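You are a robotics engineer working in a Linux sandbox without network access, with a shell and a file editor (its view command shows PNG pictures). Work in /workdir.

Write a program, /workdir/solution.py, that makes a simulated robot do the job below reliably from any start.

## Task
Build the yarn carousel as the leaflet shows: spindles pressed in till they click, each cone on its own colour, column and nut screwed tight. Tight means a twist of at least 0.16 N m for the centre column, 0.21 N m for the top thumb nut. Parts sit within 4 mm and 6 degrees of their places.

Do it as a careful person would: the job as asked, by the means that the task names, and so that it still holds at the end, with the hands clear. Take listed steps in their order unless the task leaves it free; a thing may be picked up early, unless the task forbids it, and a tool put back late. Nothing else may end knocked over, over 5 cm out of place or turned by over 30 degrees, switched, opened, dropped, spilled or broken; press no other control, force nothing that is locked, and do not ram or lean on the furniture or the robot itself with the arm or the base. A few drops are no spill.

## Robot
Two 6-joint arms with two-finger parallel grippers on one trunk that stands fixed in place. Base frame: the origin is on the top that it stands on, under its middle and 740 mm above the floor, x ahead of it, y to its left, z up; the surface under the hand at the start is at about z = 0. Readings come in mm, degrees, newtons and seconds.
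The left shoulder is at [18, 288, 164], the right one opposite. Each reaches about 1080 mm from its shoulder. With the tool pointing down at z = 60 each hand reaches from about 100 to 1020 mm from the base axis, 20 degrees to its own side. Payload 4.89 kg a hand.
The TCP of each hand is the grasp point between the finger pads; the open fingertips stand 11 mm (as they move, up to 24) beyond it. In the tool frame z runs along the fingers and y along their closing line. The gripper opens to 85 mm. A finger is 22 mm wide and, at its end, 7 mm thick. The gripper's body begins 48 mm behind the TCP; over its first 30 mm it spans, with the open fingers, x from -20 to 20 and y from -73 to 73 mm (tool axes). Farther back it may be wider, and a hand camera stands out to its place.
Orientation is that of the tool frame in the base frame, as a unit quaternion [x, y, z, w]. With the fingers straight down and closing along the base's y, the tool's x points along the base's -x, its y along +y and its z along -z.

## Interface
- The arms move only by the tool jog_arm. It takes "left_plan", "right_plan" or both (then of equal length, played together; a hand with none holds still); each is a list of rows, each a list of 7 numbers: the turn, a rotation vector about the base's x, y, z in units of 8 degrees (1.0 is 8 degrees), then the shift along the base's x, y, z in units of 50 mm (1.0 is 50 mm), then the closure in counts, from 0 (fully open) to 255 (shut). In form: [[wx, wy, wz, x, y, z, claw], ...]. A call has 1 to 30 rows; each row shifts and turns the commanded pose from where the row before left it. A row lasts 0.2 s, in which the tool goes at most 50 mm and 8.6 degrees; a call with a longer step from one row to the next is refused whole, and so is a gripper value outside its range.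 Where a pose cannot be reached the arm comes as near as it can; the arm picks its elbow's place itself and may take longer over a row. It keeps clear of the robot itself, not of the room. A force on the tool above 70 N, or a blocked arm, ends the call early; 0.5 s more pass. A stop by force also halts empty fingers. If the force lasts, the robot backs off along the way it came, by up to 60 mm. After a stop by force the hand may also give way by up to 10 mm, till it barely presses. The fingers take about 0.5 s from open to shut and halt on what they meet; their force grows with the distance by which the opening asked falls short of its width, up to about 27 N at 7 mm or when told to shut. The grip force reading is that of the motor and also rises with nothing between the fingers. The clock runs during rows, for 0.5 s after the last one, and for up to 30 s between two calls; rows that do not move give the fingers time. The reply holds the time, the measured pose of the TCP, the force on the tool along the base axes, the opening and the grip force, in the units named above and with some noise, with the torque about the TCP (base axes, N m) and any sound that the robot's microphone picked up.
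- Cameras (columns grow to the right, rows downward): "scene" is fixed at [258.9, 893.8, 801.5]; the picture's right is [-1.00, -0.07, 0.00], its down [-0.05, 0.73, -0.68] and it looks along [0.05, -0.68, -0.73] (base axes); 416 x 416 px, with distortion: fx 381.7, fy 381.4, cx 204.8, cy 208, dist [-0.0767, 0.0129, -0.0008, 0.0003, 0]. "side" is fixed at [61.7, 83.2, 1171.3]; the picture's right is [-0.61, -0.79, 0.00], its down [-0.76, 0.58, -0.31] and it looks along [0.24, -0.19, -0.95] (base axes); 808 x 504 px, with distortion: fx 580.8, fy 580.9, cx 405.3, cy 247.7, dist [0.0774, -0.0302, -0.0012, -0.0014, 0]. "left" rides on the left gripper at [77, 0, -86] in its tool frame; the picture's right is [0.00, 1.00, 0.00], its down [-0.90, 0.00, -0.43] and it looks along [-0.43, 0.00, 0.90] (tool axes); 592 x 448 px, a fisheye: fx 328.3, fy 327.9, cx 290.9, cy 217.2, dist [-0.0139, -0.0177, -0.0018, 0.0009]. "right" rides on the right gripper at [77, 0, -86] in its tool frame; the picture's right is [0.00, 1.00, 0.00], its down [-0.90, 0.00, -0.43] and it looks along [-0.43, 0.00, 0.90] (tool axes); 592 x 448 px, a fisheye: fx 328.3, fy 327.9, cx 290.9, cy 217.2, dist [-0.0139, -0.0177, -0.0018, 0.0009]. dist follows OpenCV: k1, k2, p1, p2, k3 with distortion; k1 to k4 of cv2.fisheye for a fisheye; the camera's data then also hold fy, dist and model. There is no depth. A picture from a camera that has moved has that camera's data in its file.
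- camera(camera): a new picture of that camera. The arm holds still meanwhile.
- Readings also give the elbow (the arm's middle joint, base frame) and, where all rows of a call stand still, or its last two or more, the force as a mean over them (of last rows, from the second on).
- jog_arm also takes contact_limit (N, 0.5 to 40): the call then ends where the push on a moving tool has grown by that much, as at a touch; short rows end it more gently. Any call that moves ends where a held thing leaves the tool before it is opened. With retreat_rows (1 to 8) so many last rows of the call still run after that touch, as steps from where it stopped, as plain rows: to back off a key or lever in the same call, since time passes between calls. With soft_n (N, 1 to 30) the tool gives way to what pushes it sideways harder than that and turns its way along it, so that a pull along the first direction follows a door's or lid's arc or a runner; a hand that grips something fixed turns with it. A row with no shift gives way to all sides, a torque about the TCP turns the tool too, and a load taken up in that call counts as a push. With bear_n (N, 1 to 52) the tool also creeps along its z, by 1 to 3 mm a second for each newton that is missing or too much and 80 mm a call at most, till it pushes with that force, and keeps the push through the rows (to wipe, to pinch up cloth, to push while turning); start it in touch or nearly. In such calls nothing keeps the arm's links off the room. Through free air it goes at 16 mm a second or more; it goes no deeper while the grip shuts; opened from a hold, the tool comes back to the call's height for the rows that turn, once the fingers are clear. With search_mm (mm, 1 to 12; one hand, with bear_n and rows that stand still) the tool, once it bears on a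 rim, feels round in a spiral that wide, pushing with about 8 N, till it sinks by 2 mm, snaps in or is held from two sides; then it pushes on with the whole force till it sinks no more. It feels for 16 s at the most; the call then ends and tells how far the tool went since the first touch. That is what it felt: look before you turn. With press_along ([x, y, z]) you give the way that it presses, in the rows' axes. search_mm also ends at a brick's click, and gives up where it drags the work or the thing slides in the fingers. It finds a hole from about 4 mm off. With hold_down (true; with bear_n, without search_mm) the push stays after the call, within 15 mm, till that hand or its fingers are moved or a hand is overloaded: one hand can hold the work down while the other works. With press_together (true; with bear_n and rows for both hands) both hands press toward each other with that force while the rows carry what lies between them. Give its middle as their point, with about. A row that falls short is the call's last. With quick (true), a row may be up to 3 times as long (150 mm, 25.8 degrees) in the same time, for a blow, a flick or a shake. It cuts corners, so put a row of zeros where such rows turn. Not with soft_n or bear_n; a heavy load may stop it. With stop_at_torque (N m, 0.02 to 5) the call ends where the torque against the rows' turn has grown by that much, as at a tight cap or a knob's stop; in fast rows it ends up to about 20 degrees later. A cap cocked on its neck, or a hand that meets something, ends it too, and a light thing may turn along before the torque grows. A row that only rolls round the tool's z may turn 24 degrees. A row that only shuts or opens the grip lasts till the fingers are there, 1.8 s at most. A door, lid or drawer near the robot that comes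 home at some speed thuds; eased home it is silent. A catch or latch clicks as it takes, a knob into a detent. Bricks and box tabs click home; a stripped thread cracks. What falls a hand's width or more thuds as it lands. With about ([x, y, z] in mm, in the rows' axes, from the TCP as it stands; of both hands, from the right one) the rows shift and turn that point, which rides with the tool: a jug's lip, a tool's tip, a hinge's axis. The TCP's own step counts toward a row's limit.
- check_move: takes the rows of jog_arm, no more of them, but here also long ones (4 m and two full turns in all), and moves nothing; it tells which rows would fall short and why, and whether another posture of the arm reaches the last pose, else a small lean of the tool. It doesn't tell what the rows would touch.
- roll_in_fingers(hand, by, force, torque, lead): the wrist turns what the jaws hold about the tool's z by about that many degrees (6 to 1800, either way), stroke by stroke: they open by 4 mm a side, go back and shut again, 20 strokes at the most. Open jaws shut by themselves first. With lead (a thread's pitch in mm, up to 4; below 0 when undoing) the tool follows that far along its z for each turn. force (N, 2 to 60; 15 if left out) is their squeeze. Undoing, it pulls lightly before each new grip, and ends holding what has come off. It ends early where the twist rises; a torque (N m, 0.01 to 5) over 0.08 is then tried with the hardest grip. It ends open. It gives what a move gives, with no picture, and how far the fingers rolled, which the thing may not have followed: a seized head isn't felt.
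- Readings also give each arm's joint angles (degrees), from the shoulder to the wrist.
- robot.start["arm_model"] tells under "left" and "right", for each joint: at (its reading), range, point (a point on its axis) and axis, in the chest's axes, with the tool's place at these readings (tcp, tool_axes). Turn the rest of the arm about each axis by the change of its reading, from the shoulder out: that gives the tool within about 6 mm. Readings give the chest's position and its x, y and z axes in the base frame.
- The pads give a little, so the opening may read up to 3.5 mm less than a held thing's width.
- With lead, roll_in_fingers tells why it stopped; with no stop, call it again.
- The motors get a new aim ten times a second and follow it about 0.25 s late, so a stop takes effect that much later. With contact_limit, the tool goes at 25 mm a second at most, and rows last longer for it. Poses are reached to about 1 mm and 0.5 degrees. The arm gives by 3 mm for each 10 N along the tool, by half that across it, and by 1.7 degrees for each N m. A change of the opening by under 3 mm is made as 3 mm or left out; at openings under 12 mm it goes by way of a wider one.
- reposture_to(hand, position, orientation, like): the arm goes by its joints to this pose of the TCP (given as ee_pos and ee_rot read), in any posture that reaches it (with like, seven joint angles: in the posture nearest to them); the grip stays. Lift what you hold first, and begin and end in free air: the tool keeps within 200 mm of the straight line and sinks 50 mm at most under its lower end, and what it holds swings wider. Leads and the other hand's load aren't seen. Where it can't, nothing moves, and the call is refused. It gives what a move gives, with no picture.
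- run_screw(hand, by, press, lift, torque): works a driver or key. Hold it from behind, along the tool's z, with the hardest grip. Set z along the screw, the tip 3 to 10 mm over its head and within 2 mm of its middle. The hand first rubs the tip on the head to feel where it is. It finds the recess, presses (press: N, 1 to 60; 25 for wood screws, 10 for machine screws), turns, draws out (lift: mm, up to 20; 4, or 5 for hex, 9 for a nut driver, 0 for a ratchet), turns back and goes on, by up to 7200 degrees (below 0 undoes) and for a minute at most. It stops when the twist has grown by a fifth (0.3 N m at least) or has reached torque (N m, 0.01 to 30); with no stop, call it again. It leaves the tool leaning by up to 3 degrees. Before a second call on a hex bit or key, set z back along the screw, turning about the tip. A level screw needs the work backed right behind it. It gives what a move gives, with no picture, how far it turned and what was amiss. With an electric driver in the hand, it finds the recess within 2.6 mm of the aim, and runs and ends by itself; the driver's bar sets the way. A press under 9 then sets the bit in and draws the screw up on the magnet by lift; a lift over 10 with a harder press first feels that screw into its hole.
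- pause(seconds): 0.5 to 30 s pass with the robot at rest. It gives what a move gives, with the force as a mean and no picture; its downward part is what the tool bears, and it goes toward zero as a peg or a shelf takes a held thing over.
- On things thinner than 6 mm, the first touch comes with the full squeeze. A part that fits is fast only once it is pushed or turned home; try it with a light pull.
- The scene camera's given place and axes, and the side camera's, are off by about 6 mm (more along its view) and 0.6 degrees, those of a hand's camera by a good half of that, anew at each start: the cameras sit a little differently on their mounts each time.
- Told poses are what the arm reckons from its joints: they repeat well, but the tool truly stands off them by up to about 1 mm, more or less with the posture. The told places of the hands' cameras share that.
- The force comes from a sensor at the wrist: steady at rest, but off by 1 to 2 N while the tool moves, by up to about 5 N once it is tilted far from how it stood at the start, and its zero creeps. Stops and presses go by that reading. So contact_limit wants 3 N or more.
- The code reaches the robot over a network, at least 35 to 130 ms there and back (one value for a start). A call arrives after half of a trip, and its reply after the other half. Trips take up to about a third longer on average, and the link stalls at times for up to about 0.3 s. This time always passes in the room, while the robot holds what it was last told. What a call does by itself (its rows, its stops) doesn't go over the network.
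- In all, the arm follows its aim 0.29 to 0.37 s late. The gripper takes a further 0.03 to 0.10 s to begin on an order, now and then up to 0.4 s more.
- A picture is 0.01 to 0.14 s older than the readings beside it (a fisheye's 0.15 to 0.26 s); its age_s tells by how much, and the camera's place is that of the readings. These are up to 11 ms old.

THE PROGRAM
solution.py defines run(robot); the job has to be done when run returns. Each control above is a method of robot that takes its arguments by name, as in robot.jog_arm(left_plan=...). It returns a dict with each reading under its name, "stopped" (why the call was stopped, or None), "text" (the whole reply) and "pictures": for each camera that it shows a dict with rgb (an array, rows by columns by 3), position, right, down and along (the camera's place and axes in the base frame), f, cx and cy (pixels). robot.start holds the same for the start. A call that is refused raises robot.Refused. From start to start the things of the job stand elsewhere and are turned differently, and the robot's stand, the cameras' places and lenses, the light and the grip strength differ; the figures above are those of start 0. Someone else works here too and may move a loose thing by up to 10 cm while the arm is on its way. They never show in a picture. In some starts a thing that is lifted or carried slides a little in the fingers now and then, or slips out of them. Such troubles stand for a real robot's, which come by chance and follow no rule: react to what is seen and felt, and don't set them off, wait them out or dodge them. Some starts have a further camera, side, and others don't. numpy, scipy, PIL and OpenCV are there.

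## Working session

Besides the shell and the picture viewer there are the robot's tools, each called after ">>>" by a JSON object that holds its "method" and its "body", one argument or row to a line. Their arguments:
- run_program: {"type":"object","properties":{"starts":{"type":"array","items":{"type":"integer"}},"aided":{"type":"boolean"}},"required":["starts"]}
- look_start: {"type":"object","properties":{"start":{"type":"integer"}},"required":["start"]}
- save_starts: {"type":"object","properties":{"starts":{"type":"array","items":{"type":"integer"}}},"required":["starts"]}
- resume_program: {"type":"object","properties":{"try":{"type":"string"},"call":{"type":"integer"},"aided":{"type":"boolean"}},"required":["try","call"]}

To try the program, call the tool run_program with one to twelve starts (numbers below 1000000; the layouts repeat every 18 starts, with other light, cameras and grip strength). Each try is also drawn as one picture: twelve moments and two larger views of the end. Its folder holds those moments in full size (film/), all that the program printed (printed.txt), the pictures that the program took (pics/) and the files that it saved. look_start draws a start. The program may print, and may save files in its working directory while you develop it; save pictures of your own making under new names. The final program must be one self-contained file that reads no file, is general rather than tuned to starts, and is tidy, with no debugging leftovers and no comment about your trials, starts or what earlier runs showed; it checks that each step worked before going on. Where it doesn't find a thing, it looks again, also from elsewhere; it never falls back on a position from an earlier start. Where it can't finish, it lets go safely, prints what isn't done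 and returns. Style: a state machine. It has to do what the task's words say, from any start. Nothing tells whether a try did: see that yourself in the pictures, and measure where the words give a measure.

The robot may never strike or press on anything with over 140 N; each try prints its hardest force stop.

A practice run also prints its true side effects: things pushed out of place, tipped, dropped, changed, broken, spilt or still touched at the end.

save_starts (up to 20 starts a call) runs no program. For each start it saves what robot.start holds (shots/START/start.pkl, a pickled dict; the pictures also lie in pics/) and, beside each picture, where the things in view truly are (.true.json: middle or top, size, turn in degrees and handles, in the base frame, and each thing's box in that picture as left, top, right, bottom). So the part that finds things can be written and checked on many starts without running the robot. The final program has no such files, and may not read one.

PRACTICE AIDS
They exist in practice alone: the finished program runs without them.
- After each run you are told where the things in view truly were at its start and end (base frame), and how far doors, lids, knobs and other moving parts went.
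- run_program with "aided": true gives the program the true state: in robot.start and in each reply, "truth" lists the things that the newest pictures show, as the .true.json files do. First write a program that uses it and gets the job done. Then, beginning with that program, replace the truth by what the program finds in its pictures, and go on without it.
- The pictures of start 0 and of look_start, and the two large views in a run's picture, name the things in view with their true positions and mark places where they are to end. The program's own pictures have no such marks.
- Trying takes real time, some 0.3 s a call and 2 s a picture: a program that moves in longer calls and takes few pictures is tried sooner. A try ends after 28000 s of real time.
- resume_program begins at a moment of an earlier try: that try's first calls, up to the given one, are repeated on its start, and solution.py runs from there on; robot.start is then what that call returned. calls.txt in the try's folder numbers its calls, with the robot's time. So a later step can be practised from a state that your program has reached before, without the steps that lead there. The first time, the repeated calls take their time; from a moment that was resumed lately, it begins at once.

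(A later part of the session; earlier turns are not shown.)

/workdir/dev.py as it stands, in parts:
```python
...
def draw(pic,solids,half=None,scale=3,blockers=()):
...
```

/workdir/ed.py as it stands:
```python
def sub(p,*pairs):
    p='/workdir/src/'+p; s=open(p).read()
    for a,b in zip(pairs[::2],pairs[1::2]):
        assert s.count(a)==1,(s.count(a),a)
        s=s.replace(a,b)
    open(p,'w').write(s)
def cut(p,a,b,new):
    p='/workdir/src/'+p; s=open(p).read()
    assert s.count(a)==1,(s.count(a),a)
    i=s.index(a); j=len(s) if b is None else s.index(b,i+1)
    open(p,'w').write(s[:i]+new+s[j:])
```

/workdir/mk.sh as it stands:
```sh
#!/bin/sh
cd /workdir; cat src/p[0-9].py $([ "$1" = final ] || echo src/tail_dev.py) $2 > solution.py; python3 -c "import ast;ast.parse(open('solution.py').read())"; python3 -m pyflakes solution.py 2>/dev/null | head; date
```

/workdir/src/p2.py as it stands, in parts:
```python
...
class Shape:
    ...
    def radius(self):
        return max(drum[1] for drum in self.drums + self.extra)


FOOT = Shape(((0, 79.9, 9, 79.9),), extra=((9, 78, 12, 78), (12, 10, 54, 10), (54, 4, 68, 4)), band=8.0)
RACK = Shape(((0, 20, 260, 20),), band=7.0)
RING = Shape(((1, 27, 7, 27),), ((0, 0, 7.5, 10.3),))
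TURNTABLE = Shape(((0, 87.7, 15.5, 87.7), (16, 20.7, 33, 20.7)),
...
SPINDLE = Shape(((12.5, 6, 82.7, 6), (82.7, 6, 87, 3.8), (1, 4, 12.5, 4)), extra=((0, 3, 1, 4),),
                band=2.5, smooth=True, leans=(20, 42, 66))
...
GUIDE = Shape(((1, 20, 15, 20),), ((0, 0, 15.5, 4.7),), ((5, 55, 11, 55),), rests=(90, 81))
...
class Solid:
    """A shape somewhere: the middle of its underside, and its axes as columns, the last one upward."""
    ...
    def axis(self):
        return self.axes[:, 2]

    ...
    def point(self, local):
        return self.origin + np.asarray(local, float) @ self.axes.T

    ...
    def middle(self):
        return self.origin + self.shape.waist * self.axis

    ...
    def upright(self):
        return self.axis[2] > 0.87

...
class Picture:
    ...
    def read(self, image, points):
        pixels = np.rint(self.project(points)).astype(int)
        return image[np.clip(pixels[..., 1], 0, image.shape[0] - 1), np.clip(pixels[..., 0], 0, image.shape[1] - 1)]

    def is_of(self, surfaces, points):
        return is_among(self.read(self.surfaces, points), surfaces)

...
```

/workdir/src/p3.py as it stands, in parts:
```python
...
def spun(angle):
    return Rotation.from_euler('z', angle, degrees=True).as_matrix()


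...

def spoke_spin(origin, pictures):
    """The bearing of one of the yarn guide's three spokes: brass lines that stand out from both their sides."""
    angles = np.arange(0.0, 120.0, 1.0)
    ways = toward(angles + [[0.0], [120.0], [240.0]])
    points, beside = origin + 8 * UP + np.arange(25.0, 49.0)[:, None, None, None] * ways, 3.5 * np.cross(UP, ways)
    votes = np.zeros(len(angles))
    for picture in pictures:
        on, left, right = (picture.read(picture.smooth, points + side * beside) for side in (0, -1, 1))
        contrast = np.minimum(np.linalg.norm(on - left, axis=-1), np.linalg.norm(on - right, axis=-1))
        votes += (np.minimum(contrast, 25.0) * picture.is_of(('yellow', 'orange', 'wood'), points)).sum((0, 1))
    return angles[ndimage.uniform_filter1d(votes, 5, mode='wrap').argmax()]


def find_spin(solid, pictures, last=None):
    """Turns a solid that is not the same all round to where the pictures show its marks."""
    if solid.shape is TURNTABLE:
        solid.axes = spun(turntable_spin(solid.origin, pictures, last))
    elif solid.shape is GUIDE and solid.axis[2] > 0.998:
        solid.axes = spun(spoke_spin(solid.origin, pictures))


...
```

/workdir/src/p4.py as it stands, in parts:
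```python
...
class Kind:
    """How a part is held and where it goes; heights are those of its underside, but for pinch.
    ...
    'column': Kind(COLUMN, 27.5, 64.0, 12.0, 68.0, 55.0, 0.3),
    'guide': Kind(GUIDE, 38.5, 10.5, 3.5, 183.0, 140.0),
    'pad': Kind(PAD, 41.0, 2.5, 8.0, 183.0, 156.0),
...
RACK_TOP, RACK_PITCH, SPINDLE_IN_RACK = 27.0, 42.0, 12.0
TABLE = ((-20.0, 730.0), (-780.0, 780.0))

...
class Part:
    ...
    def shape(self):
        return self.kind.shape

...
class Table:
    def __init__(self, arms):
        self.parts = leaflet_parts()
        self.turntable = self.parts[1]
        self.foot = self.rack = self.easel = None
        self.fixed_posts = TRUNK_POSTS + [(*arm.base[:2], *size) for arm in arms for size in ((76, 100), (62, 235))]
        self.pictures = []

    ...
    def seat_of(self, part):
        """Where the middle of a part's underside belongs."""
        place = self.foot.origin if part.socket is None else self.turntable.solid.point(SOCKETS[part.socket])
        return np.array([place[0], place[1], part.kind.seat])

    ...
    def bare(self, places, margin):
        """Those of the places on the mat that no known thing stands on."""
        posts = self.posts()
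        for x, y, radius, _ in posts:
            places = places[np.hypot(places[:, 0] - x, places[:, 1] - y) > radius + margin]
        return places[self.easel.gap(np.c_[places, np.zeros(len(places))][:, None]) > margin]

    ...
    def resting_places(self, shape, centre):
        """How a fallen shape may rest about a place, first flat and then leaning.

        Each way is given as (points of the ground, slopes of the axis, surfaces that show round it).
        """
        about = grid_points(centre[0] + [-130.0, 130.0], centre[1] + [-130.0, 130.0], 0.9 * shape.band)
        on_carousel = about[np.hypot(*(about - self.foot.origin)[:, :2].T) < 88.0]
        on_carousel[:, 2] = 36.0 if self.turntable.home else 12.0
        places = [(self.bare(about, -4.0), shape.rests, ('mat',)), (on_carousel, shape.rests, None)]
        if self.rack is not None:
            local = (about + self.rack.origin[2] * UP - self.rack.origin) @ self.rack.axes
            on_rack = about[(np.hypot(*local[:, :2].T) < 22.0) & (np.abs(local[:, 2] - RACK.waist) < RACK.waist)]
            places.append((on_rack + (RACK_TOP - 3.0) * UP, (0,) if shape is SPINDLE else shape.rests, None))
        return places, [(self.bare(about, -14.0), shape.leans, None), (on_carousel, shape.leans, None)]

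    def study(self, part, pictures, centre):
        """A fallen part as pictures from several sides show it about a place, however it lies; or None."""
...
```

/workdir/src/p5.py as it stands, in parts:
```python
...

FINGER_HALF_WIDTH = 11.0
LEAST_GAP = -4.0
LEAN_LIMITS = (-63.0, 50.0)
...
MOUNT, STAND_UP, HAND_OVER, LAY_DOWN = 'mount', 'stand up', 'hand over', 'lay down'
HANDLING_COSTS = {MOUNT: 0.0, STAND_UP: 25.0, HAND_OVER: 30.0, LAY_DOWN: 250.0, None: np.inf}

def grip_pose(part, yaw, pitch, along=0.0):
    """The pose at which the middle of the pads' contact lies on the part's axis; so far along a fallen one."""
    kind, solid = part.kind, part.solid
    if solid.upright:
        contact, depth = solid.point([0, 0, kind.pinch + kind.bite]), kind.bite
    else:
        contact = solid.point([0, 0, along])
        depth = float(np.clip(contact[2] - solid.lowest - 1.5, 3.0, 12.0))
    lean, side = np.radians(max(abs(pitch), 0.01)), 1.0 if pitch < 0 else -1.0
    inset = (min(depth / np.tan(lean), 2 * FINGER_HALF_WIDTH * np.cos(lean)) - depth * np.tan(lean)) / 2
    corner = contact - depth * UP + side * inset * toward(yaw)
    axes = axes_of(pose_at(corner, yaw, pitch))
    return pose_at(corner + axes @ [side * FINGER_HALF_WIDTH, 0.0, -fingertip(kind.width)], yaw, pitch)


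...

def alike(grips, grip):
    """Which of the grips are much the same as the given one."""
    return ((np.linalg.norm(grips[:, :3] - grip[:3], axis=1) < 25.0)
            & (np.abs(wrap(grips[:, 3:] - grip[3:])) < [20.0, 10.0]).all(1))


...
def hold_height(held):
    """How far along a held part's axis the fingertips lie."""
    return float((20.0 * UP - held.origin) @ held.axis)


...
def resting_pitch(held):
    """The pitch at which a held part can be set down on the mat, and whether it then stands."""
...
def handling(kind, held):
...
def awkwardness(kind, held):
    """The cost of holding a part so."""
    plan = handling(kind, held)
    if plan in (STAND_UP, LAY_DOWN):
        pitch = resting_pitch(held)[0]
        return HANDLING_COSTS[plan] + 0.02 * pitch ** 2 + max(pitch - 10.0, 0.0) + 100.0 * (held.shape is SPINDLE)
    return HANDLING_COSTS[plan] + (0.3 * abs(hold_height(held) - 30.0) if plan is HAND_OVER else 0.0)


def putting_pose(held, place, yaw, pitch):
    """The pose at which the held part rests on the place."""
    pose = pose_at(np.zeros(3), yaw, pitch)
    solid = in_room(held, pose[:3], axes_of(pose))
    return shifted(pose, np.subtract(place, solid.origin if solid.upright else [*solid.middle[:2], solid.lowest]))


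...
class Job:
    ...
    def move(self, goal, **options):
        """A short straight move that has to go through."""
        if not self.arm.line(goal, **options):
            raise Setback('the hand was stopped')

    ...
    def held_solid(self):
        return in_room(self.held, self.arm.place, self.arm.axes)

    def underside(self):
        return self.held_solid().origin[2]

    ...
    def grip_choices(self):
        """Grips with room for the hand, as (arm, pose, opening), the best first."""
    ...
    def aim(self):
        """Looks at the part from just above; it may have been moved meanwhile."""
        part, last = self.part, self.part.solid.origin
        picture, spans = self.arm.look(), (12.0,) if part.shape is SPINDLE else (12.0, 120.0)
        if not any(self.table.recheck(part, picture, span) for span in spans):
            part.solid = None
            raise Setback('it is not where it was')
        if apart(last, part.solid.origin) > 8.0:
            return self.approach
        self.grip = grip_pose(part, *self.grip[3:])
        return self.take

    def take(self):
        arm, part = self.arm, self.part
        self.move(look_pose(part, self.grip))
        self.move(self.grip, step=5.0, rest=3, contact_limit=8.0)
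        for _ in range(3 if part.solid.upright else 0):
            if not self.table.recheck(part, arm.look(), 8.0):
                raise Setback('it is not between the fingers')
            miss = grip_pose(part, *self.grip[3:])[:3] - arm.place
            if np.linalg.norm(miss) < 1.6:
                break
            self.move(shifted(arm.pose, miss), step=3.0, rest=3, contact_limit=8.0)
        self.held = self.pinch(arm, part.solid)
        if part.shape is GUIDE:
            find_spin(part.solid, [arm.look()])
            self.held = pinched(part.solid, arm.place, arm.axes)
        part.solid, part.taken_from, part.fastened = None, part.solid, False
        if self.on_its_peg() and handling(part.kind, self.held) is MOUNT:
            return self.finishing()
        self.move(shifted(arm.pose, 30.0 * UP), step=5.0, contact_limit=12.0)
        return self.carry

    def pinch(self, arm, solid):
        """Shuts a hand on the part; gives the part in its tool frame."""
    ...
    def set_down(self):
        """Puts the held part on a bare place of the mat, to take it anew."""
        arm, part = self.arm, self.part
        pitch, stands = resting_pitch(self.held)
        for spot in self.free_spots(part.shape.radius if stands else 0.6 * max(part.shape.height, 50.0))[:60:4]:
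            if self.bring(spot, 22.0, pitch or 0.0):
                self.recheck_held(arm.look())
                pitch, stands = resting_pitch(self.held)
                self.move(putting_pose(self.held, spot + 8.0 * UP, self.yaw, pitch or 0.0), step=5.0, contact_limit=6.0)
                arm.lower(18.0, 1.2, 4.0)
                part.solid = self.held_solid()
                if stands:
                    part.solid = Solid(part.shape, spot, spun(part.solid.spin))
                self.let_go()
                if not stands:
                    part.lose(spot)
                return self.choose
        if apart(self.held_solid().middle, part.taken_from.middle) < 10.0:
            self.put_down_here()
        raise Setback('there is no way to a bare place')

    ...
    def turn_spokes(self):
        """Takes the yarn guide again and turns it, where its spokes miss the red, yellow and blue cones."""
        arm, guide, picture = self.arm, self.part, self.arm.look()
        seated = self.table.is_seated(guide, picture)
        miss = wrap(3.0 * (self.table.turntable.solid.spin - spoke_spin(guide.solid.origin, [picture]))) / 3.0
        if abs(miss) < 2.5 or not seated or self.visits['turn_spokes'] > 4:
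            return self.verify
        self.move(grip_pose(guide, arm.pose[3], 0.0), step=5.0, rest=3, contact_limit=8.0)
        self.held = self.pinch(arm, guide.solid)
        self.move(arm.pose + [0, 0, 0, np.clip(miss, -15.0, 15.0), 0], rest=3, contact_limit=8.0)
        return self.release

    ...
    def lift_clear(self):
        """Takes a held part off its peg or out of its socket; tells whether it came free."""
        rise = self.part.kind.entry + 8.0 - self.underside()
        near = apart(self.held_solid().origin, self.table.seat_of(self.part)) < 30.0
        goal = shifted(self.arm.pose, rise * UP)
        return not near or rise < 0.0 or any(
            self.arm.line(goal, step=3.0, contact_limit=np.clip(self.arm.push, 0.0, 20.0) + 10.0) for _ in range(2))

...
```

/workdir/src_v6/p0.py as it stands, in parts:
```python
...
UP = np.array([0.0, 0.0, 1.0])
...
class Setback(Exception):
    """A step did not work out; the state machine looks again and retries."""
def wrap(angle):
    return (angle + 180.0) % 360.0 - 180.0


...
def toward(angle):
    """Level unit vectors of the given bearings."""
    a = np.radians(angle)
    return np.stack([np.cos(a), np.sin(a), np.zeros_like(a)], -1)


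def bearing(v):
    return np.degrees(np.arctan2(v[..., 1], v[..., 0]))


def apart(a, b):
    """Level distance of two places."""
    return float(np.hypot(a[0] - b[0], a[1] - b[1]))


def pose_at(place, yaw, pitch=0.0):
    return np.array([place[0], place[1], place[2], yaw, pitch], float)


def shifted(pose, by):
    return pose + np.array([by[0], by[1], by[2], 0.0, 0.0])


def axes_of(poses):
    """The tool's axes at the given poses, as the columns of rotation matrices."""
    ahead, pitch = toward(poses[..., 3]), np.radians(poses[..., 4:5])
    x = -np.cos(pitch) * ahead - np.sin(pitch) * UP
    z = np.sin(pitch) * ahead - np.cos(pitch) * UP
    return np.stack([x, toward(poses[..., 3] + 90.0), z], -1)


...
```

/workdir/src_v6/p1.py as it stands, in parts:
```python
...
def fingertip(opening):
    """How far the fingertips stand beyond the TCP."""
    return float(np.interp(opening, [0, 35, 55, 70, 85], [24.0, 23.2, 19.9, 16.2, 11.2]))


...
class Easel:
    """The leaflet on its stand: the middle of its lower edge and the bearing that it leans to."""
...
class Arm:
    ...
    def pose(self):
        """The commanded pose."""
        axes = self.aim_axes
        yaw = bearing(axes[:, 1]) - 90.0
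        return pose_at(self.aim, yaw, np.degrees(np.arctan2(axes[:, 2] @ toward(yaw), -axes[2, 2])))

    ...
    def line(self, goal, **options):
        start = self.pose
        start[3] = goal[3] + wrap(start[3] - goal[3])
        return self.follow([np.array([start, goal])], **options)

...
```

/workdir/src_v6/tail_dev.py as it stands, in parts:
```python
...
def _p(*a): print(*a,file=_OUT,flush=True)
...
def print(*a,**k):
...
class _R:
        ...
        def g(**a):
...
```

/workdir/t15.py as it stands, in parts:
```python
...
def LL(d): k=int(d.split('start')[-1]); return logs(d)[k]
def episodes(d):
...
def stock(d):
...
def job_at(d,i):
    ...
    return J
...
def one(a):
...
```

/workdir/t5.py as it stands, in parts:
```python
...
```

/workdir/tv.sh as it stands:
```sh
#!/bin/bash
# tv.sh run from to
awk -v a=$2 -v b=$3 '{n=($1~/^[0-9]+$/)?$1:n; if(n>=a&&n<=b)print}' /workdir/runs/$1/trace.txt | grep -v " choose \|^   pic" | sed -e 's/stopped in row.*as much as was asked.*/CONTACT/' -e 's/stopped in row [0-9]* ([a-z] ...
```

View /workdir/runs/035_start100/film.png

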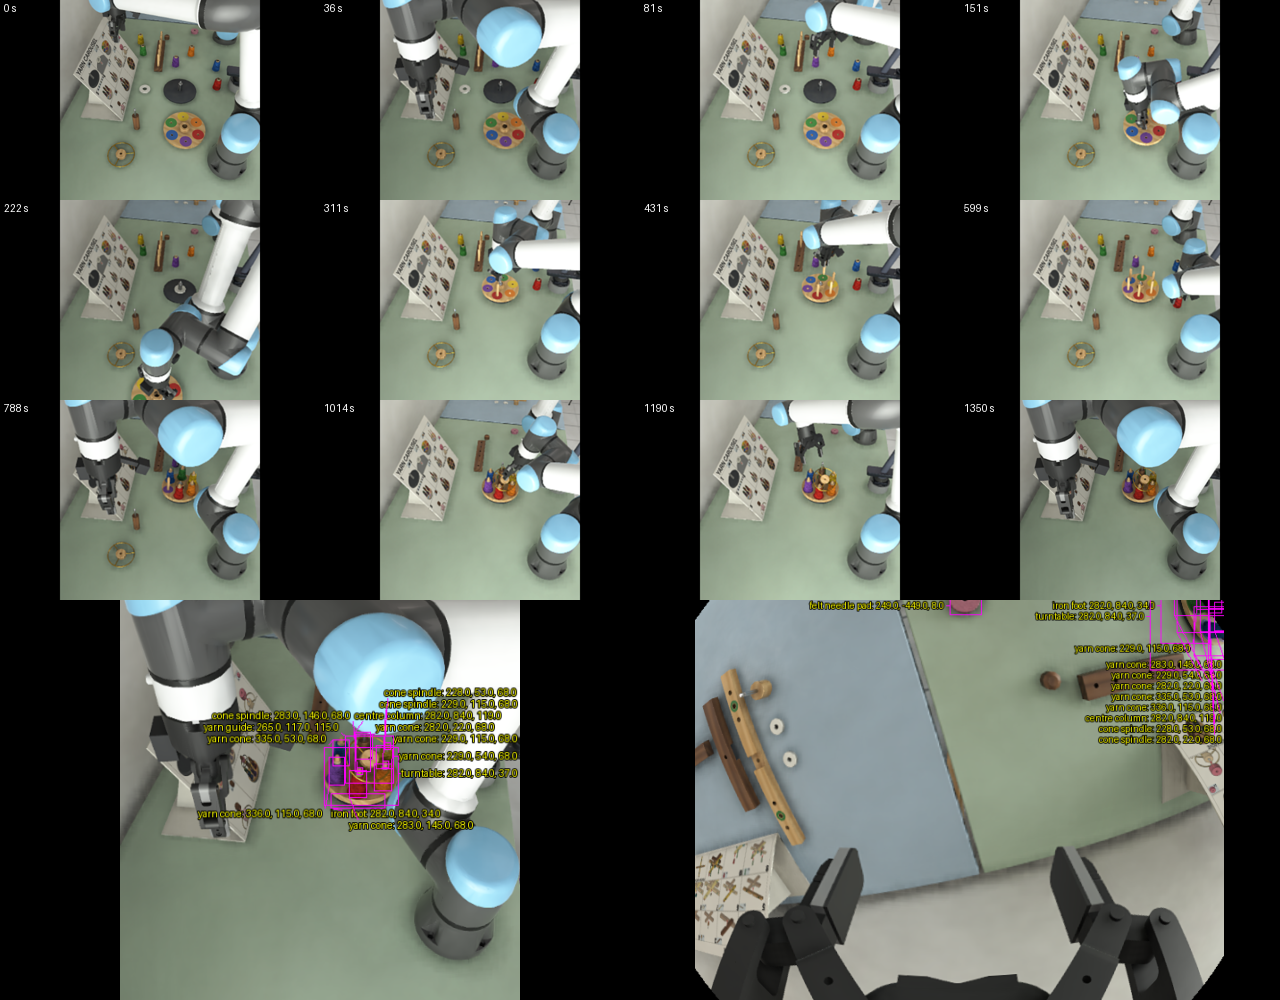

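```bash
cd /workdir && cat src/s_drop.py; cat > t21.py <<'E'
from t15 import *
d='runs/035_start100'; L=LL(d)
idx=[i for i,e in enumerate(L) if e['tag']=='search'][:6]
ims=[cv2.cvtColor(np.asarray(L[i]['pic']['rgb']).astype(np.uint8),cv2.COLOR_RGB2BGR)[60:360,120:470] for i in idx]
print(idx,[L[i]['place'].round() for i in idx])
cv2.imwrite('v/a.png',np.vstack([np.hstack(ims[:3]),np.hstack(ims[3:6])]))
E
python3 t21.py; ./tv.sh 035_start133 516 527 200; ./tv.sh 035_start95 444 457 200
```

```text
PLAN={'thrust ring':.3,'turntable':.25,'spindle on red':1,'spindle on orange':.6,'red cone':1,'centre column':.4,'yarn guide':.3,'felt pad':.3,'thumb nut':.5}
_J0=_Job; _follow=Arm.follow
class _Job(_J0):
    def __init__(s,r):
        super().__init__(r); s.rng=np.random.default_rng(int(abs(np.sum(r.start['pictures']['left']['rgb'].astype(int))))%100000)
        s.todo=[p for p in s.table.parts if p.name in PLAN]; s.drop={n for n,p in PLAN.items() if s.rng.random()<p}; s.armed=False
    def choose(s):
        part=s.part=next((p for p in s.todo if not p.home),None)
        if part is None: return s.withdraw
        if part.solid is None: return s.search if part.leads else s.survey
        return s.press_on_top if part.shape is SPINDLE and s.table.is_at_seat(part) else s.approach
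    def bring(s,place,hover,pitch):
        s.armed=s.part.name in s.drop and s.state=='carry'
        return super().bring(place,hover,pitch)
    def give_up(s):
        super().give_up(); print('GAVE UP',s.part.name)
        s.todo=[p for p in s.todo if p is not s.part and (p.socket is None or p.socket!=s.part.socket)]
        return s.choose if s.part.socket is not None or s.part.shape in(GUIDE,PAD) else s.withdraw
    def press(s):
        if s.part.name!='spindle on orange': return super().press()
        s.arm.lower(s.underside()-s.part.kind.seat+2,1.0,6.0); s.arm.adopt_pose()
        s.part.solid=Solid(SPINDLE,s.table.seat_of(s.part)); s.let_go(); return s.press_on_top
    def report(s): print('left:',[p.name for p in s.todo if not p.home])
def _f(self,legs,**k):
    j=_J[0]
    if j.armed and k.get('step')==32.0:
        j.armed=False; j.drop.discard(j.part.name); n=1 if j.rng.random()<.5 else j.rng.integers(2,13)
        _follow(self,[legs[0]]+([legs[1][:n]] if n>1 else []),step=32.0); _p('      DROP',j.part.name,n,self.place)
        self.asked_opening=min(self.opening+12,85); self.line(shifted(self.pose,j.rng.normal(0,5,3)*[1,1,0]),rest=5); self.asked_opening=0; self.line(self.pose,rest=6)
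        return False
    return _follow(self,legs,**k)
Arm.follow=_f
[93, 94, 95, 96, 97, 113] [array([316., 115., 168.]), array([342.,  40., 158.]), array([234., 120., 164.]), array([262.,  44., 168.]), array([296.,  57., 172.]), array([309., 121., 170.])]
516 approach yarn guide left [240.9 76.6 227. -71.9 0.1]
518 aim yarn guide left [461.9 524.1 62.6 30. 0. ]
519 take yarn guide left [461.9 524.1 62.6 30. 0. ]
 521 left 1018.3 [461.4, 523.4, 33.3] F [0.7, 0.7, -0.2] op 60.8 [8.0] 
 525 left 1023.2 [461.6, 523.4, 63.3] F [0.5, 0.6, -1.1] op 0.0 [12.0] : the held thing left the tool; the commanded pose is now the measured one
!! yarn guide: the hand was stopped
 held [-0.2 -0. 33.5] 0.1 under 29.8 op 0.0
525 recover yarn guide left [461.6 523.4 63.3 30. 0.1]
527 search yarn guide left [461.5 523.3 113.3 30. 0.1]
 found (array([460.9, 524.6, 0. ]), array([ 0., 0., 100.]))
444 approach yarn guide left [190. -46.7 227. -80.4 -0.8]
446 aim yarn guide left [414.6 325.5 62.6 0. 0. ]
447 take yarn guide left [414.6 325.5 62.6 0. 0. ]
 449 left 937.7 [415.2, 324.7, 34.0] F [-0.5, 0.8, 1.4] op 60.4 [8.0] 
 453 left 942.5 [415.5, 325.0, 63.6] F [0.2, 0.3, -0.1] op 38.4 [12.0] 
 held [-0.6 -0. 34.1] 0.1 under 29.5 op 38.4
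453 carry yarn guide left [415.8 324.5 63.1 0. 0. ]
 455 left 944.5 [415.3, 324.8, 171.0] F [0.2, -0.5, 0.2] op 0.0 [] heard: thud / : the held thing left the tool; the commanded pose is now the measured one
!! yarn guide: the carry was cut short
455 recover yarn guide left [415.3 324.8 171. -0. 0.1]
457 search yarn guide left [415.2 324.8 221. -0. 0.1]
 found (array([416.1, 309.1, 0. ]), array([ 0., 0., 100.]))
```

View /workdir/v/a.png

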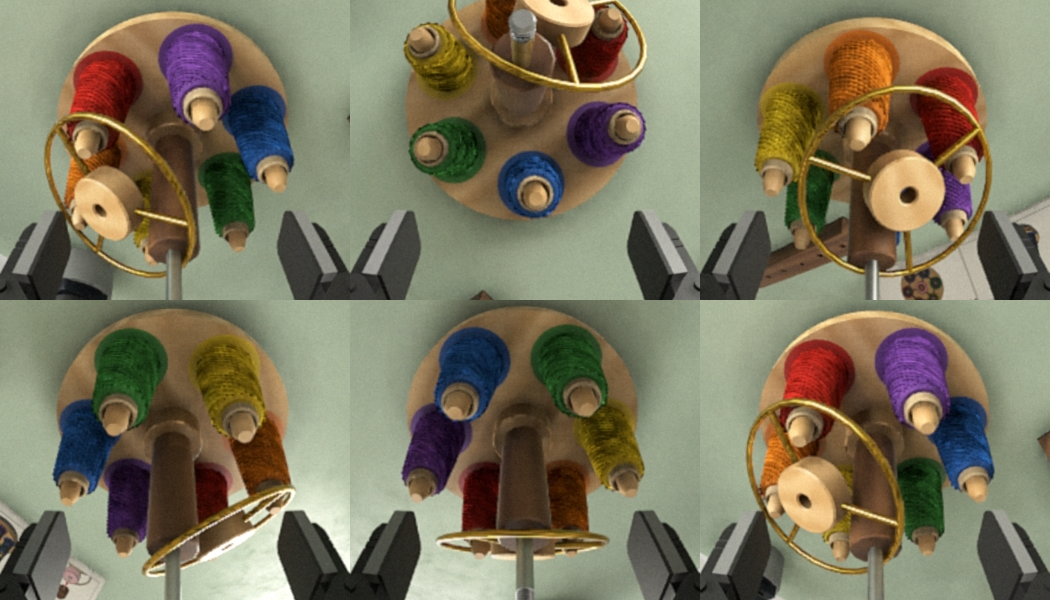

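```bash
cd /workdir && cat t12.py | head -30; cat data.py; sed -n 490,500p runs/035_start100/calls.txt | cut -c1-150; grep -n "upright" src/p*.py | cut -c1-170
```

```text
from t5 import *
import re
class FR:
    class Refused(Exception): pass
    def __init__(s): s.start=pickle.load(open(sorted(glob.glob('shots/*/start.pkl'))[0],'rb'))
def job_of(e,L):
    J=S.Job(FR()); T=J.table
    for p in T.parts:
        h,v=e['parts'][p.name]; p.home=h
        if v: p.solid=S.Solid(p.shape,*v)
    T.foot=S.Solid(S.FOOT,e['foot']); return J
if __name__=='__main__':
  for d in sorted(glob.glob('runs/021_start*')):
    k=int(d.split('start')[-1]); L=logs(d)[k]
    if k in(27,37): continue
    pics=[PP(e) for e in L if e['tag']=='first_survey']
    T0=S.Table(S.Job(FR()).arms); T0.easel=S.find_easel(pics)
    seen=set(); out=[]
    for e in L:
        if e['tag']=='aim' and e['part'] not in seen:
            seen.add(e['part']); pitch=np.degrees(np.arccos(-e['axes'][2,2]))
            if pitch>8:
                J=job_of(e,L); J.table.easel=T0.easel; p=J.part=[p for p in J.table.parts if p.name==e['part']][0]
                balls=np.vstack([S.hand_balls(S.approach_opening(p)),S.hand_balls(p.kind.width)[7:]])
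                grips=np.array([S.grip_pose(p,y,0.) for y in np.arange(0,360,15.)]); looks=np.array([S.look_pose(p,g) for g in grips])
                g=[np.min([a.gaps(q,balls,J.obstacles(a,p)) for q in (grips,(grips+looks)/2,looks)],0).max() for a in J.arms]
                out.append(f"{p.name[:10]} {p.solid.origin[:2].round()} p{pitch:.0f} gap{np.round(g)}")
    print(k,'; '.join(out))
import pickle,cv2,glob,numpy as np
def logs(pat='runs/018_start*'):
    out={}
    for d in sorted(glob.glob(pat)):
        L=pickle.load(open(d+'/log.pkl','rb'))
        for e in L: e['pic']['rgb']=cv2.imdecode(e['pic']['rgb'],1)
        out[int(d.split('start')[-1])]=L
    return out
490 988.9 s jog_arm
491 988.9 s camera
492 991.2 s jog_arm
493 991.3 s camera
494 993.6 s jog_arm
495 993.9 s check_move
496 999.6 s jog_arm
497 1000.8 s jog_arm
498 1002.7 s jog_arm
499 1002.7 s check_move
500 1006.2 s jog_arm
src/p1.py:43:    """Per pose, the least gap between balls and upright posts (x, y, radius, top)."""
src/p2.py:84:    def upright(self):
src/p4.py:176:        """Finds the foot, the rack and all loose parts that stand upright in pictures of the whole table."""
src/p4.py:269:                guesses += solids + [solid.flipped() for solid in solids if not solid.upright and solid.axis[2] > -0.95]
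src/p5.py:19:    if solid.upright:
src/p5.py:33:    if solid.upright:
src/p5.py:78:    """The pitch at which a held part stands upright."""
src/p5.py:113:    return shifted(pose, np.subtract(place, solid.origin if solid.upright else [*solid.middle[:2], solid.lowest]))
src/p5.py:420:                    return self.aim if part.solid.upright else self.take
src/p5.py:452:        for _ in range(3 if part.solid.upright else 0):
src/p5.py:485:        """Holds a long part that lay on its side upright between the arms."""
```

```bash
cd /workdir && cp -r src src_v7 && cat > e18.py <<'E'
from ed import *
sub('p2.py',"""        return max(drum[1] for drum in self.drums + self.extra)
""","""        return max(drum[1] for drum in self.drums + self.extra)

    @property
    def squat(self):
        return self.height < self.radius
""","return self.axis[2] > 0.87","return self.axis[2] > (0.7 if self.shape.squat else 0.87)")
cut('p3.py',"def spoke_spin(","def find_spin(",'''def spoke_spin(guide, pictures):
    """The angle about the yarn guide's axis at which a spoke shows: a brass line that stands out from both sides."""
    angles = np.arange(0.0, 120.0, 1.0)
    ways = toward(angles + [[0.0], [120.0], [240.0]])
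    lines, beside = 8 * UP + np.arange(25.0, 49.0)[:, None, None, None] * ways, 3.5 * np.cross(UP, ways)
    votes = np.zeros(len(angles))
    for picture in pictures:
        on, left, right = (picture.read(picture.smooth, guide.point(lines + side * beside)) for side in (0, -1, 1))
        contrast = np.minimum(np.linalg.norm(on - left, axis=-1), np.linalg.norm(on - right, axis=-1))
        brassy = picture.is_of(('yellow', 'orange', 'wood'), guide.point(lines))
        votes += (np.minimum(contrast, 25.0) * brassy).sum((0, 1))
    return angles[ndimage.uniform_filter1d(votes, 5, mode='wrap').argmax()]


''')
sub('p3.py',"""    elif solid.shape is GUIDE and solid.axis[2] > 0.998:
        solid.axes = spun(spoke_spin(solid.origin, pictures))""","""    elif solid.shape is GUIDE:
        solid.axes = solid.axes @ spun(spoke_spin(solid, pictures))""")
sub('p4.py',"Kind(GUIDE, 38.5, 10.5, 3.5,","Kind(GUIDE, 38.5, 3.0, 6.5,",
"TABLE = (","PERCH_HEIGHTS, PERCH_SLOPES = (86.0, 96.0, 106.0, 149.0), (90, 78, 66, 54, 0)\nTABLE = (",
"self.turntable = self.parts[1]","self.turntable, self.column = self.parts[1], self.parts[-4]",
"about a place, first flat and then leaning.","about a place: first flat, then leaning, then perched on the cones or the guide.",
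"""        return places, [(self.bare(about, -14.0), shape.leans, None), (on_carousel, shape.leans, None)]
""","""        leaning = [(self.bare(about, -14.0), shape.leans, None), (on_carousel, shape.leans, None)]
        perched = [(on_carousel * [1, 1, 0] + height * UP, PERCH_SLOPES, None) for height in PERCH_HEIGHTS]
        return [places, leaning] + [perched] * self.column.home
""")
cut('p5.py',"def grip_pose(","def alike(",'''def between_spokes(guide, yaw):
    """The nearest yaw at which one of the yarn guide's spokes runs between the fingers, and that spoke's way."""
    spokes = toward(120.0 * np.arange(3)) @ guide.axes.T
    spoke = spokes[np.abs(spokes @ toward(yaw)).argmax()]
    return yaw + wrap(2.0 * (bearing(spoke) - yaw)) / 2.0, spoke


def grip_pose(part, yaw, pitch, along=0.0):
    """The pose at which the middle of the pads' contact lies on the part's axis; so far along a fallen one."""
    kind, solid = part.kind, part.solid
    if solid.upright:
        contact, depth = solid.point([0, 0, kind.pinch + kind.bite]), kind.bite
    else:
        contact = solid.point([0, 0, along])
        depth = float(np.clip(contact[2] - solid.lowest - 1.5, 3.0, 12.0))
    if solid.upright and solid.shape is GUIDE:
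        yaw, spoke = between_spokes(solid, yaw)
        contact = contact + SPOKE_DODGE * spoke
    tilt = -np.degrees(np.arctan2(solid.axis @ toward(yaw), solid.axis[2])) * (solid.upright and solid.shape.squat)
    lean, side = np.radians(max(abs(pitch - tilt), 0.01)), 1.0 if pitch < tilt else -1.0
    inset = (min(depth / np.tan(lean), 2 * FINGER_HALF_WIDTH * np.cos(lean)) - depth * np.tan(lean)) / 2
    corner = contact + axes_of(pose_at(contact, yaw, tilt)) @ [-side * inset, 0.0, depth]
    axes = axes_of(pose_at(corner, yaw, pitch))
    return pose_at(corner + axes @ [side * FINGER_HALF_WIDTH, 0.0, -fingertip(kind.width)], yaw, pitch)


def possible_grips(part):
    solid = part.solid
    if solid.upright:
        yaws = solid.spin + np.arange(0.0, 360.0, 60.0) if solid.shape is GUIDE else np.arange(0.0, 360.0, 15.0)
        ways = (yaws, np.arange(0.0, -61.0, -15.0))
    else:
        yaws = bearing(solid.axis) + np.arange(0.0, 360.0, 15.0 if solid.axis[2] < -0.95 else 180.0)
        ways = (yaws, np.arange(-60.0, 46.0, 7.5), np.arange(18.0, max(solid.shape.drums[0][2] - 5.0, 19.0), 9.0))
    return np.array([grip_pose(part, *way) for way in itertools.product(*ways)])


''')
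sub('p5.py',"FINGER_HALF_WIDTH = 11.0\n","FINGER_HALF_WIDTH, SPOKE_DODGE = 11.0, 5.0\n",
"""    plan = handling(kind, held)
    if plan in (STAND_UP, LAY_DOWN):
        pitch = resting_pitch(held)[0]
        return HANDLING_COSTS[plan] + 0.02 * pitch ** 2 + max(pitch - 10.0, 0.0) + 100.0 * (held.shape is SPINDLE)
    return HANDLING_COSTS[plan] + (0.3 * abs(hold_height(held) - 30.0) if plan is HAND_OVER else 0.0)
""","""    plan = handling(kind, held)
    cost = HANDLING_COSTS[plan] + held.shape.squat * (250.0 * abs(held.axis[1]) + 100.0 * abs(held.axis[0]))
    if plan in (STAND_UP, LAY_DOWN):
        pitch = resting_pitch(held)[0]
        return cost + 0.02 * pitch ** 2 + max(pitch - 10.0, 0.0) + 100.0 * (held.shape is SPINDLE)
    return cost + (0.3 * abs(hold_height(held) - 30.0) if plan is HAND_OVER else 0.0)
""",
"part, last = self.part, self.part.solid.origin\n","part, planned = self.part, self.grip\n",
"""        if apart(last, part.solid.origin) > 8.0:
            return self.approach
        self.grip = grip_pose(part, *self.grip[3:])
        return self.take
""","""        self.grip = grip_pose(part, *planned[3:])
        return self.take if np.linalg.norm(self.grip - planned) < 8.0 else self.approach
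""",
"""        self.move(shifted(arm.pose, 30.0 * UP), step=5.0, contact_limit=12.0)
""","""        self.move(shifted(arm.pose, 30.0 * UP), step=5.0, contact_limit=12.0)
        if not self.lift_clear():
            raise Setback('it does not come free')
""",
"""        rise = self.part.kind.entry + 8.0 - self.underside()
        near = apart(self.held_solid().origin, self.table.seat_of(self.part)) < 30.0
""","""        solid = self.held_solid()
        rise = self.part.kind.entry + 8.0 - solid.lowest
        near = apart(solid.origin, self.table.seat_of(self.part)) < solid.shape.radius + 25.0
""",
"""        miss = wrap(3.0 * (self.table.turntable.solid.spin - spoke_spin(guide.solid.origin, [picture]))) / 3.0
""","""        find_spin(guide.solid, [picture])
        miss = wrap(3.0 * (self.table.turntable.solid.spin - guide.solid.spin)) / 3.0
""",
"""        self.move(arm.pose + [0, 0, 0, np.clip(miss, -15.0, 15.0), 0], rest=3, contact_limit=8.0)
""","""        yaw = arm.pose[3] + np.clip(miss, -15.0, 15.0)
        self.move(putting_pose(self.held, guide.solid.origin, yaw, 0.0), rest=3, contact_limit=8.0)
""")
E
python3 e18.py && ./mk.sh && cat src/p[0-9].py | awk 'length>120'; cat > t24.py <<'E'
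from t15 import *
d='runs/035_start100'; L=LL(d)
eps=episodes(d); print(eps)
def f(ep):
    J=job_at(d,ep[0]); es=[L[i] for i in ep]; t0=time.process_time(); pics=[PP(e) for e in es]
    s=J.table.study(J.part,pics,J.table.foot.origin)
    if s is None: return 'None',None
    J.part.solid=s; ch=J.grip_choices()[:3]
    return f"{s.middle.round(1)} tilt {np.degrees(np.arccos(s.axis[2])):.0f} b {S.bearing(s.axis):.0f} spin {s.spin:.0f} {time.process_time()-t0:.0f}s "+str([(a.side,g.round(),o) for a,g,o in ch]),[draw(p,[s],110,2) for p in pics[:4]]
with Pool(2) as Q: R=Q.map(f,eps)
for r,_ in R: print(r)
rows=[np.hstack([cv2.resize(i,(300,300)) for i in ims]) for _,ims in R if ims]
if rows: cv2.imwrite('v/a.png',np.vstack(rows[:2]))
E
python3 t24.py
```

```text
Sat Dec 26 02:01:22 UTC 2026
[[93, 94, 95, 96, 97], [113, 114, 115, 116, 117], [133, 134, 135, 136, 137], [153, 154, 155, 156, 157]]
[265.1 117.6 115.2] tilt 32 b 112 spin 78 26s [('left', array([267., 131., 128.,  78., -30.]), 60.5), ('right', array([267., 131., 128.,  78., -30.]), 60.5), ('left', array([267., 127., 132.,  78., -15.]), 60.5)]
[265.6 117.1 114.3] tilt 37 b 114 spin 77 27s [('left', array([268., 130., 127.,  77., -30.]), 60.5), ('right', array([268., 130., 127.,  77., -30.]), 60.5), ('left', array([265., 118., 137., 329.,   0.]), 60.5)]
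[266.9 115.4 112.2] tilt 32 b 98 spin 80 24s [('left', array([270., 134., 124.,  80., -45.]), 60.5), ('right', array([270., 134., 124.,  80., -45.]), 60.5), ('left', array([270., 134., 124.,  80., -45.]), 48.5)]
[265.4 117.5 115. ] tilt 31 b 109 spin 81 26s [('left', array([267., 131., 128.,  81., -30.]), 60.5), ('right', array([267., 131., 128.,  81., -30.]), 60.5), ('left', array([267., 127., 132.,  81., -15.]), 60.5)]
```

View /workdir/v/a.png

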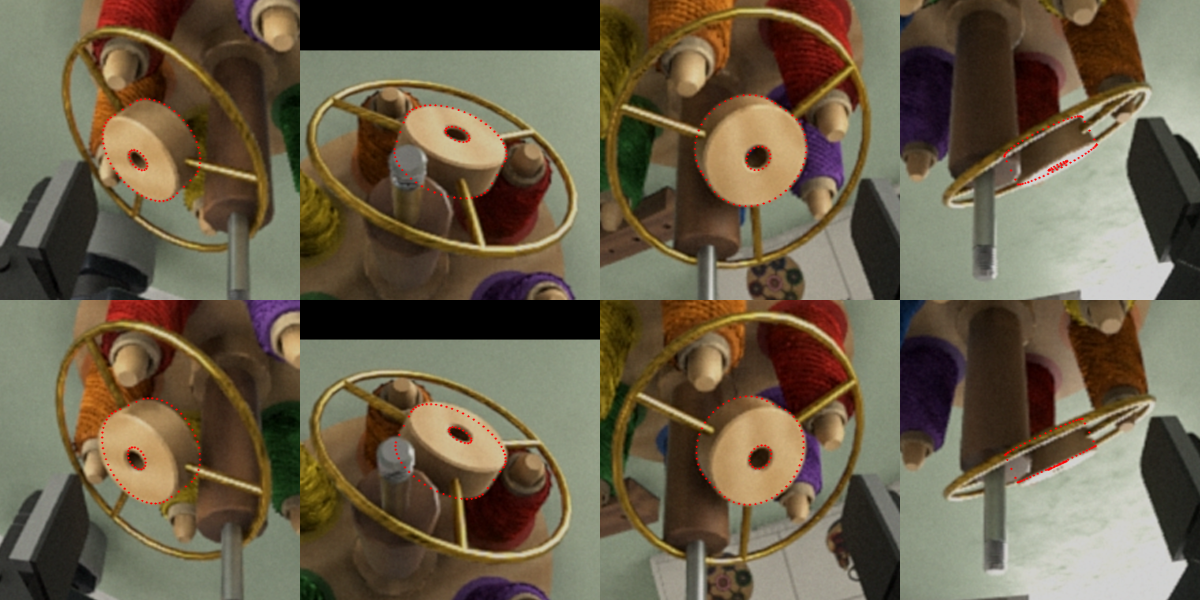

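```bash
cd /workdir && cat > mkres.py <<'E'
# mkres.py run firstpart drops -> src/s_res.py : preset table for resume_program (dev only)
from t15 import *
d,first,drops=sys.argv[1],sys.argv[2],sys.argv[3].split(',')
L=LL('runs/'+d); i=[k for k,e in enumerate(L) if e['part']==first][0]; e=L[i]; easel,rack=stock('runs/'+d)
st=dict(parts={n:(v[0].tolist(),v[1].tolist()) for n,(h,v) in e['parts'].items() if h},foot=e['foot'].tolist(),easel=(easel.front.tolist(),float(easel.yaw)),
  arms={s:[(q['mount'].tolist(),q['tint'].tolist()) for q in L[:i+1] if q['side']==s and q['tint'] is not None][-1] for s in('left','right')})
open('src/s_res.py','w').write(f'''
ST={st!r}; DROPS={drops!r}
_J0=_Job
class _Job(_J0):
    def rise(s):
        T=s.table; s.rng=np.random.default_rng(_time.time_ns()%100000); s.drop=list(DROPS)
        for p in T.parts:
            if p.name in ST['parts']: p.solid=Solid(p.shape,*map(np.array,ST['parts'][p.name])); p.home=p.fastened=True
        T.foot=Solid(FOOT,np.array(ST['foot'])); T.easel=Easel(np.array(ST['easel'][0]),ST['easel'][1])
        for a in s.arms: a.mount,a.tint=map(np.array,ST['arms'][a.side])
        s.arm=min(s.arms,key=lambda a:apart(a.place,T.foot.origin))
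        s.part=next(p for p in T.parts if not p.home)
        return s.survey
    def align(s):
        if s.part.name not in s.drop: return super().align()
        s.drop.remove(s.part.name); a=s.arm; off=toward(s.rng.uniform(0,360))*s.rng.uniform(0,45)
        a.line(shifted(a.pose,off)); _p('      DROP',s.part.name,off)
        a.asked_opening=min(a.opening+12,85); a.line(a.pose,rest=5); a.asked_opening=0; a.line(a.pose,rest=6)
        raise Setback('dropped on purpose')
''')
E
python3 mkres.py 035_start100 "yarn guide" none && ./mk.sh dev src/s_res.py
```

```text
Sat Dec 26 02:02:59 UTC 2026
```

>>> {"method": "resume_program", "body": {
  "try": "035_start100",
  "call": 498,
  "aided": true
}}

```text
start 100: the program ran to its end; ended at 1454 s after 165 calls; force stops 0; side effects: none; picture: runs/036_start100/film.png
truly, at the start (base frame, mm): iron foot middle [282.0, 83.0, 34.0], turned 0.0 degrees; thrust ring middle [453.0, 102.0, 4.0], turned 109.0 degrees; turntable middle [238.0, 307.0, 17.0], turned 161.0 degrees; yarn cone middle [106.0, 28.0, 32.0], turned -39.0 degrees; yarn cone middle [253.0, -211.0, 32.0], turned 121.0 degrees; yarn cone middle [560.0, -273.0, 32.0], turned 65.0 degrees; yarn cone middle [522.0, -169.0, 32.0], turned 123.0 degrees; yarn cone middle [111.0, -111.0, 32.0], turned -80.0 degrees; yarn cone middle [328.0, -104.0, 32.0], turned 37.0 degrees; yarn guide middle [468.0, 466.0, 8.0], turned -41.0 degrees; felt needle pad middle [249.0, -449.0, 8.0], turned -21.0 degrees; centre column middle [438.0, 327.0, 64.0], turned 4.0 degrees; cone spindle middle [414.0, -59.0, 56.0], turned 5.0 degrees; cone spindle middle [418.0, -101.0, 56.0], turned 5.0 degrees; cone spindle middle [422.0, -143.0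, 56.0], turned 5.0 degrees; cone spindle middle [426.0, -185.0, 56.0], turned 5.0 degrees
truly, at the end (base frame, mm): iron foot middle [285.0, 84.0, 34.0], turned 2.0 degrees; thrust ring middle [285.0, 84.0, 16.0], turned 107.0 degrees; turntable middle [285.0, 84.0, 37.0], turned 90.0 degrees; yarn cone middle [286.0, 146.0, 68.0], turned -49.0 degrees; yarn cone middle [231.0, 115.0, 68.0], turned 149.0 degrees; yarn cone middle [231.0, 53.0, 68.0], turned 143.0 degrees; yarn cone middle [285.0, 22.0, 68.0], turned 106.0 degrees; yarn cone middle [339.0, 53.0, 68.0], turned -90.0 degrees; yarn cone middle [340.0, 115.0, 68.0], turned 124.0 degrees; yarn guide middle [285.0, 84.0, 148.0], turned -153.0 degrees; felt needle pad middle [285.0, 84.0, 164.0], turned 65.0 degrees; centre column middle [285.0, 84.0, 119.0], turned -34.0 degrees; cone spindle middle [285.0, 146.0, 68.0], turned 53.0 degrees; cone spindle middle [232.0, 115.0, 68.0], turned 42.0 degrees; cone spindle middle [232.0, 53.0, 68.0], turned 45.0 degrees; cone spindle middle [285.0, 22.0, 68.0], turned 39.0 degrees
The carousel is built.
```

```bash
cd /workdir && ./tv.sh 036_start100 30 125 190
```

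```text
49 search yarn guide left [ 291.8 56. 172.3 -251. 10. ]
 found (array([184.1, 190. , 0. ]), array([ 0., 0., 100.]))
 cpu 6
78 approach yarn guide left [ 197. 162.7 172.3 -244.8 10. ]
80 aim yarn guide left [188. 186.9 62.6 -38. 0. ]
81 take yarn guide left [188. 186.9 62.6 -38. 0. ]
 83 left 1138.9 [188.1, 188.8, 26.0] F [-0.8, 0.2, 0.3] op 61.2 [8.0] 
 85 left 1140.5 [188.7, 186.7, 25.1] F [-0.5, -0.1, -0.6] op 61.2 [8.0] 
 89 left 1145.2 [188.1, 186.6, 54.9] F [-1.2, 0.3, -1.1] op 39.6 [12.0] 
 held [ 5.2 -0. 25.2] -0.1 under 29.7 op 39.6
89 carry yarn guide left [188.3 184.7 55.2 -36. 0. ]
91 align yarn guide left [286.7 81.9 233.2 -31.5 -0.1]
 held [ 5.2 0.6 25.2] -0.1 under 208.0 op 39.6
92 insert yarn guide left [286.7 81.9 233.2 -31.5 -0.1]
 96 left 1156.2 [289.4, 81.4, 202.2] F [-1.0, -0.6, -0.5] op 39.6 [5.0] 
 held [ 5.2 0.6 25.2] -0.1 under 177.0 op 39.6
96 slide_home yarn guide left [289. 79.8 201.6 -31.5 -0.1]
 97 left 1159.0 [289.5, 81.4, 169.4] F [-0.3, -0.1, -0.6] op 39.6 [9.0] 
 98 left 1161.2 [289.0, 81.6, 165.2] F [-0.7, -0.1, 1.4] op 39.6 [5.0] CONTACT
 held [ 5.2 0.6 25.2] -0.1 under 140.0 op 39.6
98 release yarn guide left [289. 81.6 165.2 -32.2 0. ]
100 turn_spokes yarn guide left [289. 81.6 200. -32.2 0. ]
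101 verify yarn guide left [289. 81.6 200. -32.2 0. ]
102 approach felt pad left [289. 81.6 200. -32.2 0. ]
106 aim felt pad right [ 261.3 -457.9 61.5 -30. -15. ]
107 take felt pad right [ 261.3 -457.9 61.5 -30. -15. ]
 109 right 1177.5 [252.7, -453.1, 27.3] F [1.0, 1.6, 1.3] op 63.2 [8.0] 
 112 right 1181.9 [252.6, -453.3, 56.2] F [0.2, 1.6, 0.2] op 42.4 [12.0] 
 held [-2.3 -0. 27.6] -15.0 under 28.9 op 42.4
112 carry felt pad right [ 252.4 -453. 56.8 -30. -15. ]
112 set_down felt pad right [ 252.4 -453. 56.8 -30. -15. ]
 116 right 1186.5 [344.5, -503.3, 35.5] F [0.9, 2.0, 1.9] op 42.4 [6.0] 
 117 right 1189.0 [344.5, -503.5, 27.5] F [1.1, 1.2, 1.6] op 42.4 [4.0] CONTACT
119 approach felt pad right [ 344.5 -503.5 60. -39.7 -14.8]
121 aim felt pad right [ 340. -500. 62.2 -45. 0. ]
122 take felt pad right [ 340. -500. 62.2 -45. 0. ]
 124 right 1199.8 [339.4, -501.9, 24.3] F [0.3, 0.4, 0.2] op 62.8 [8.0] 
```

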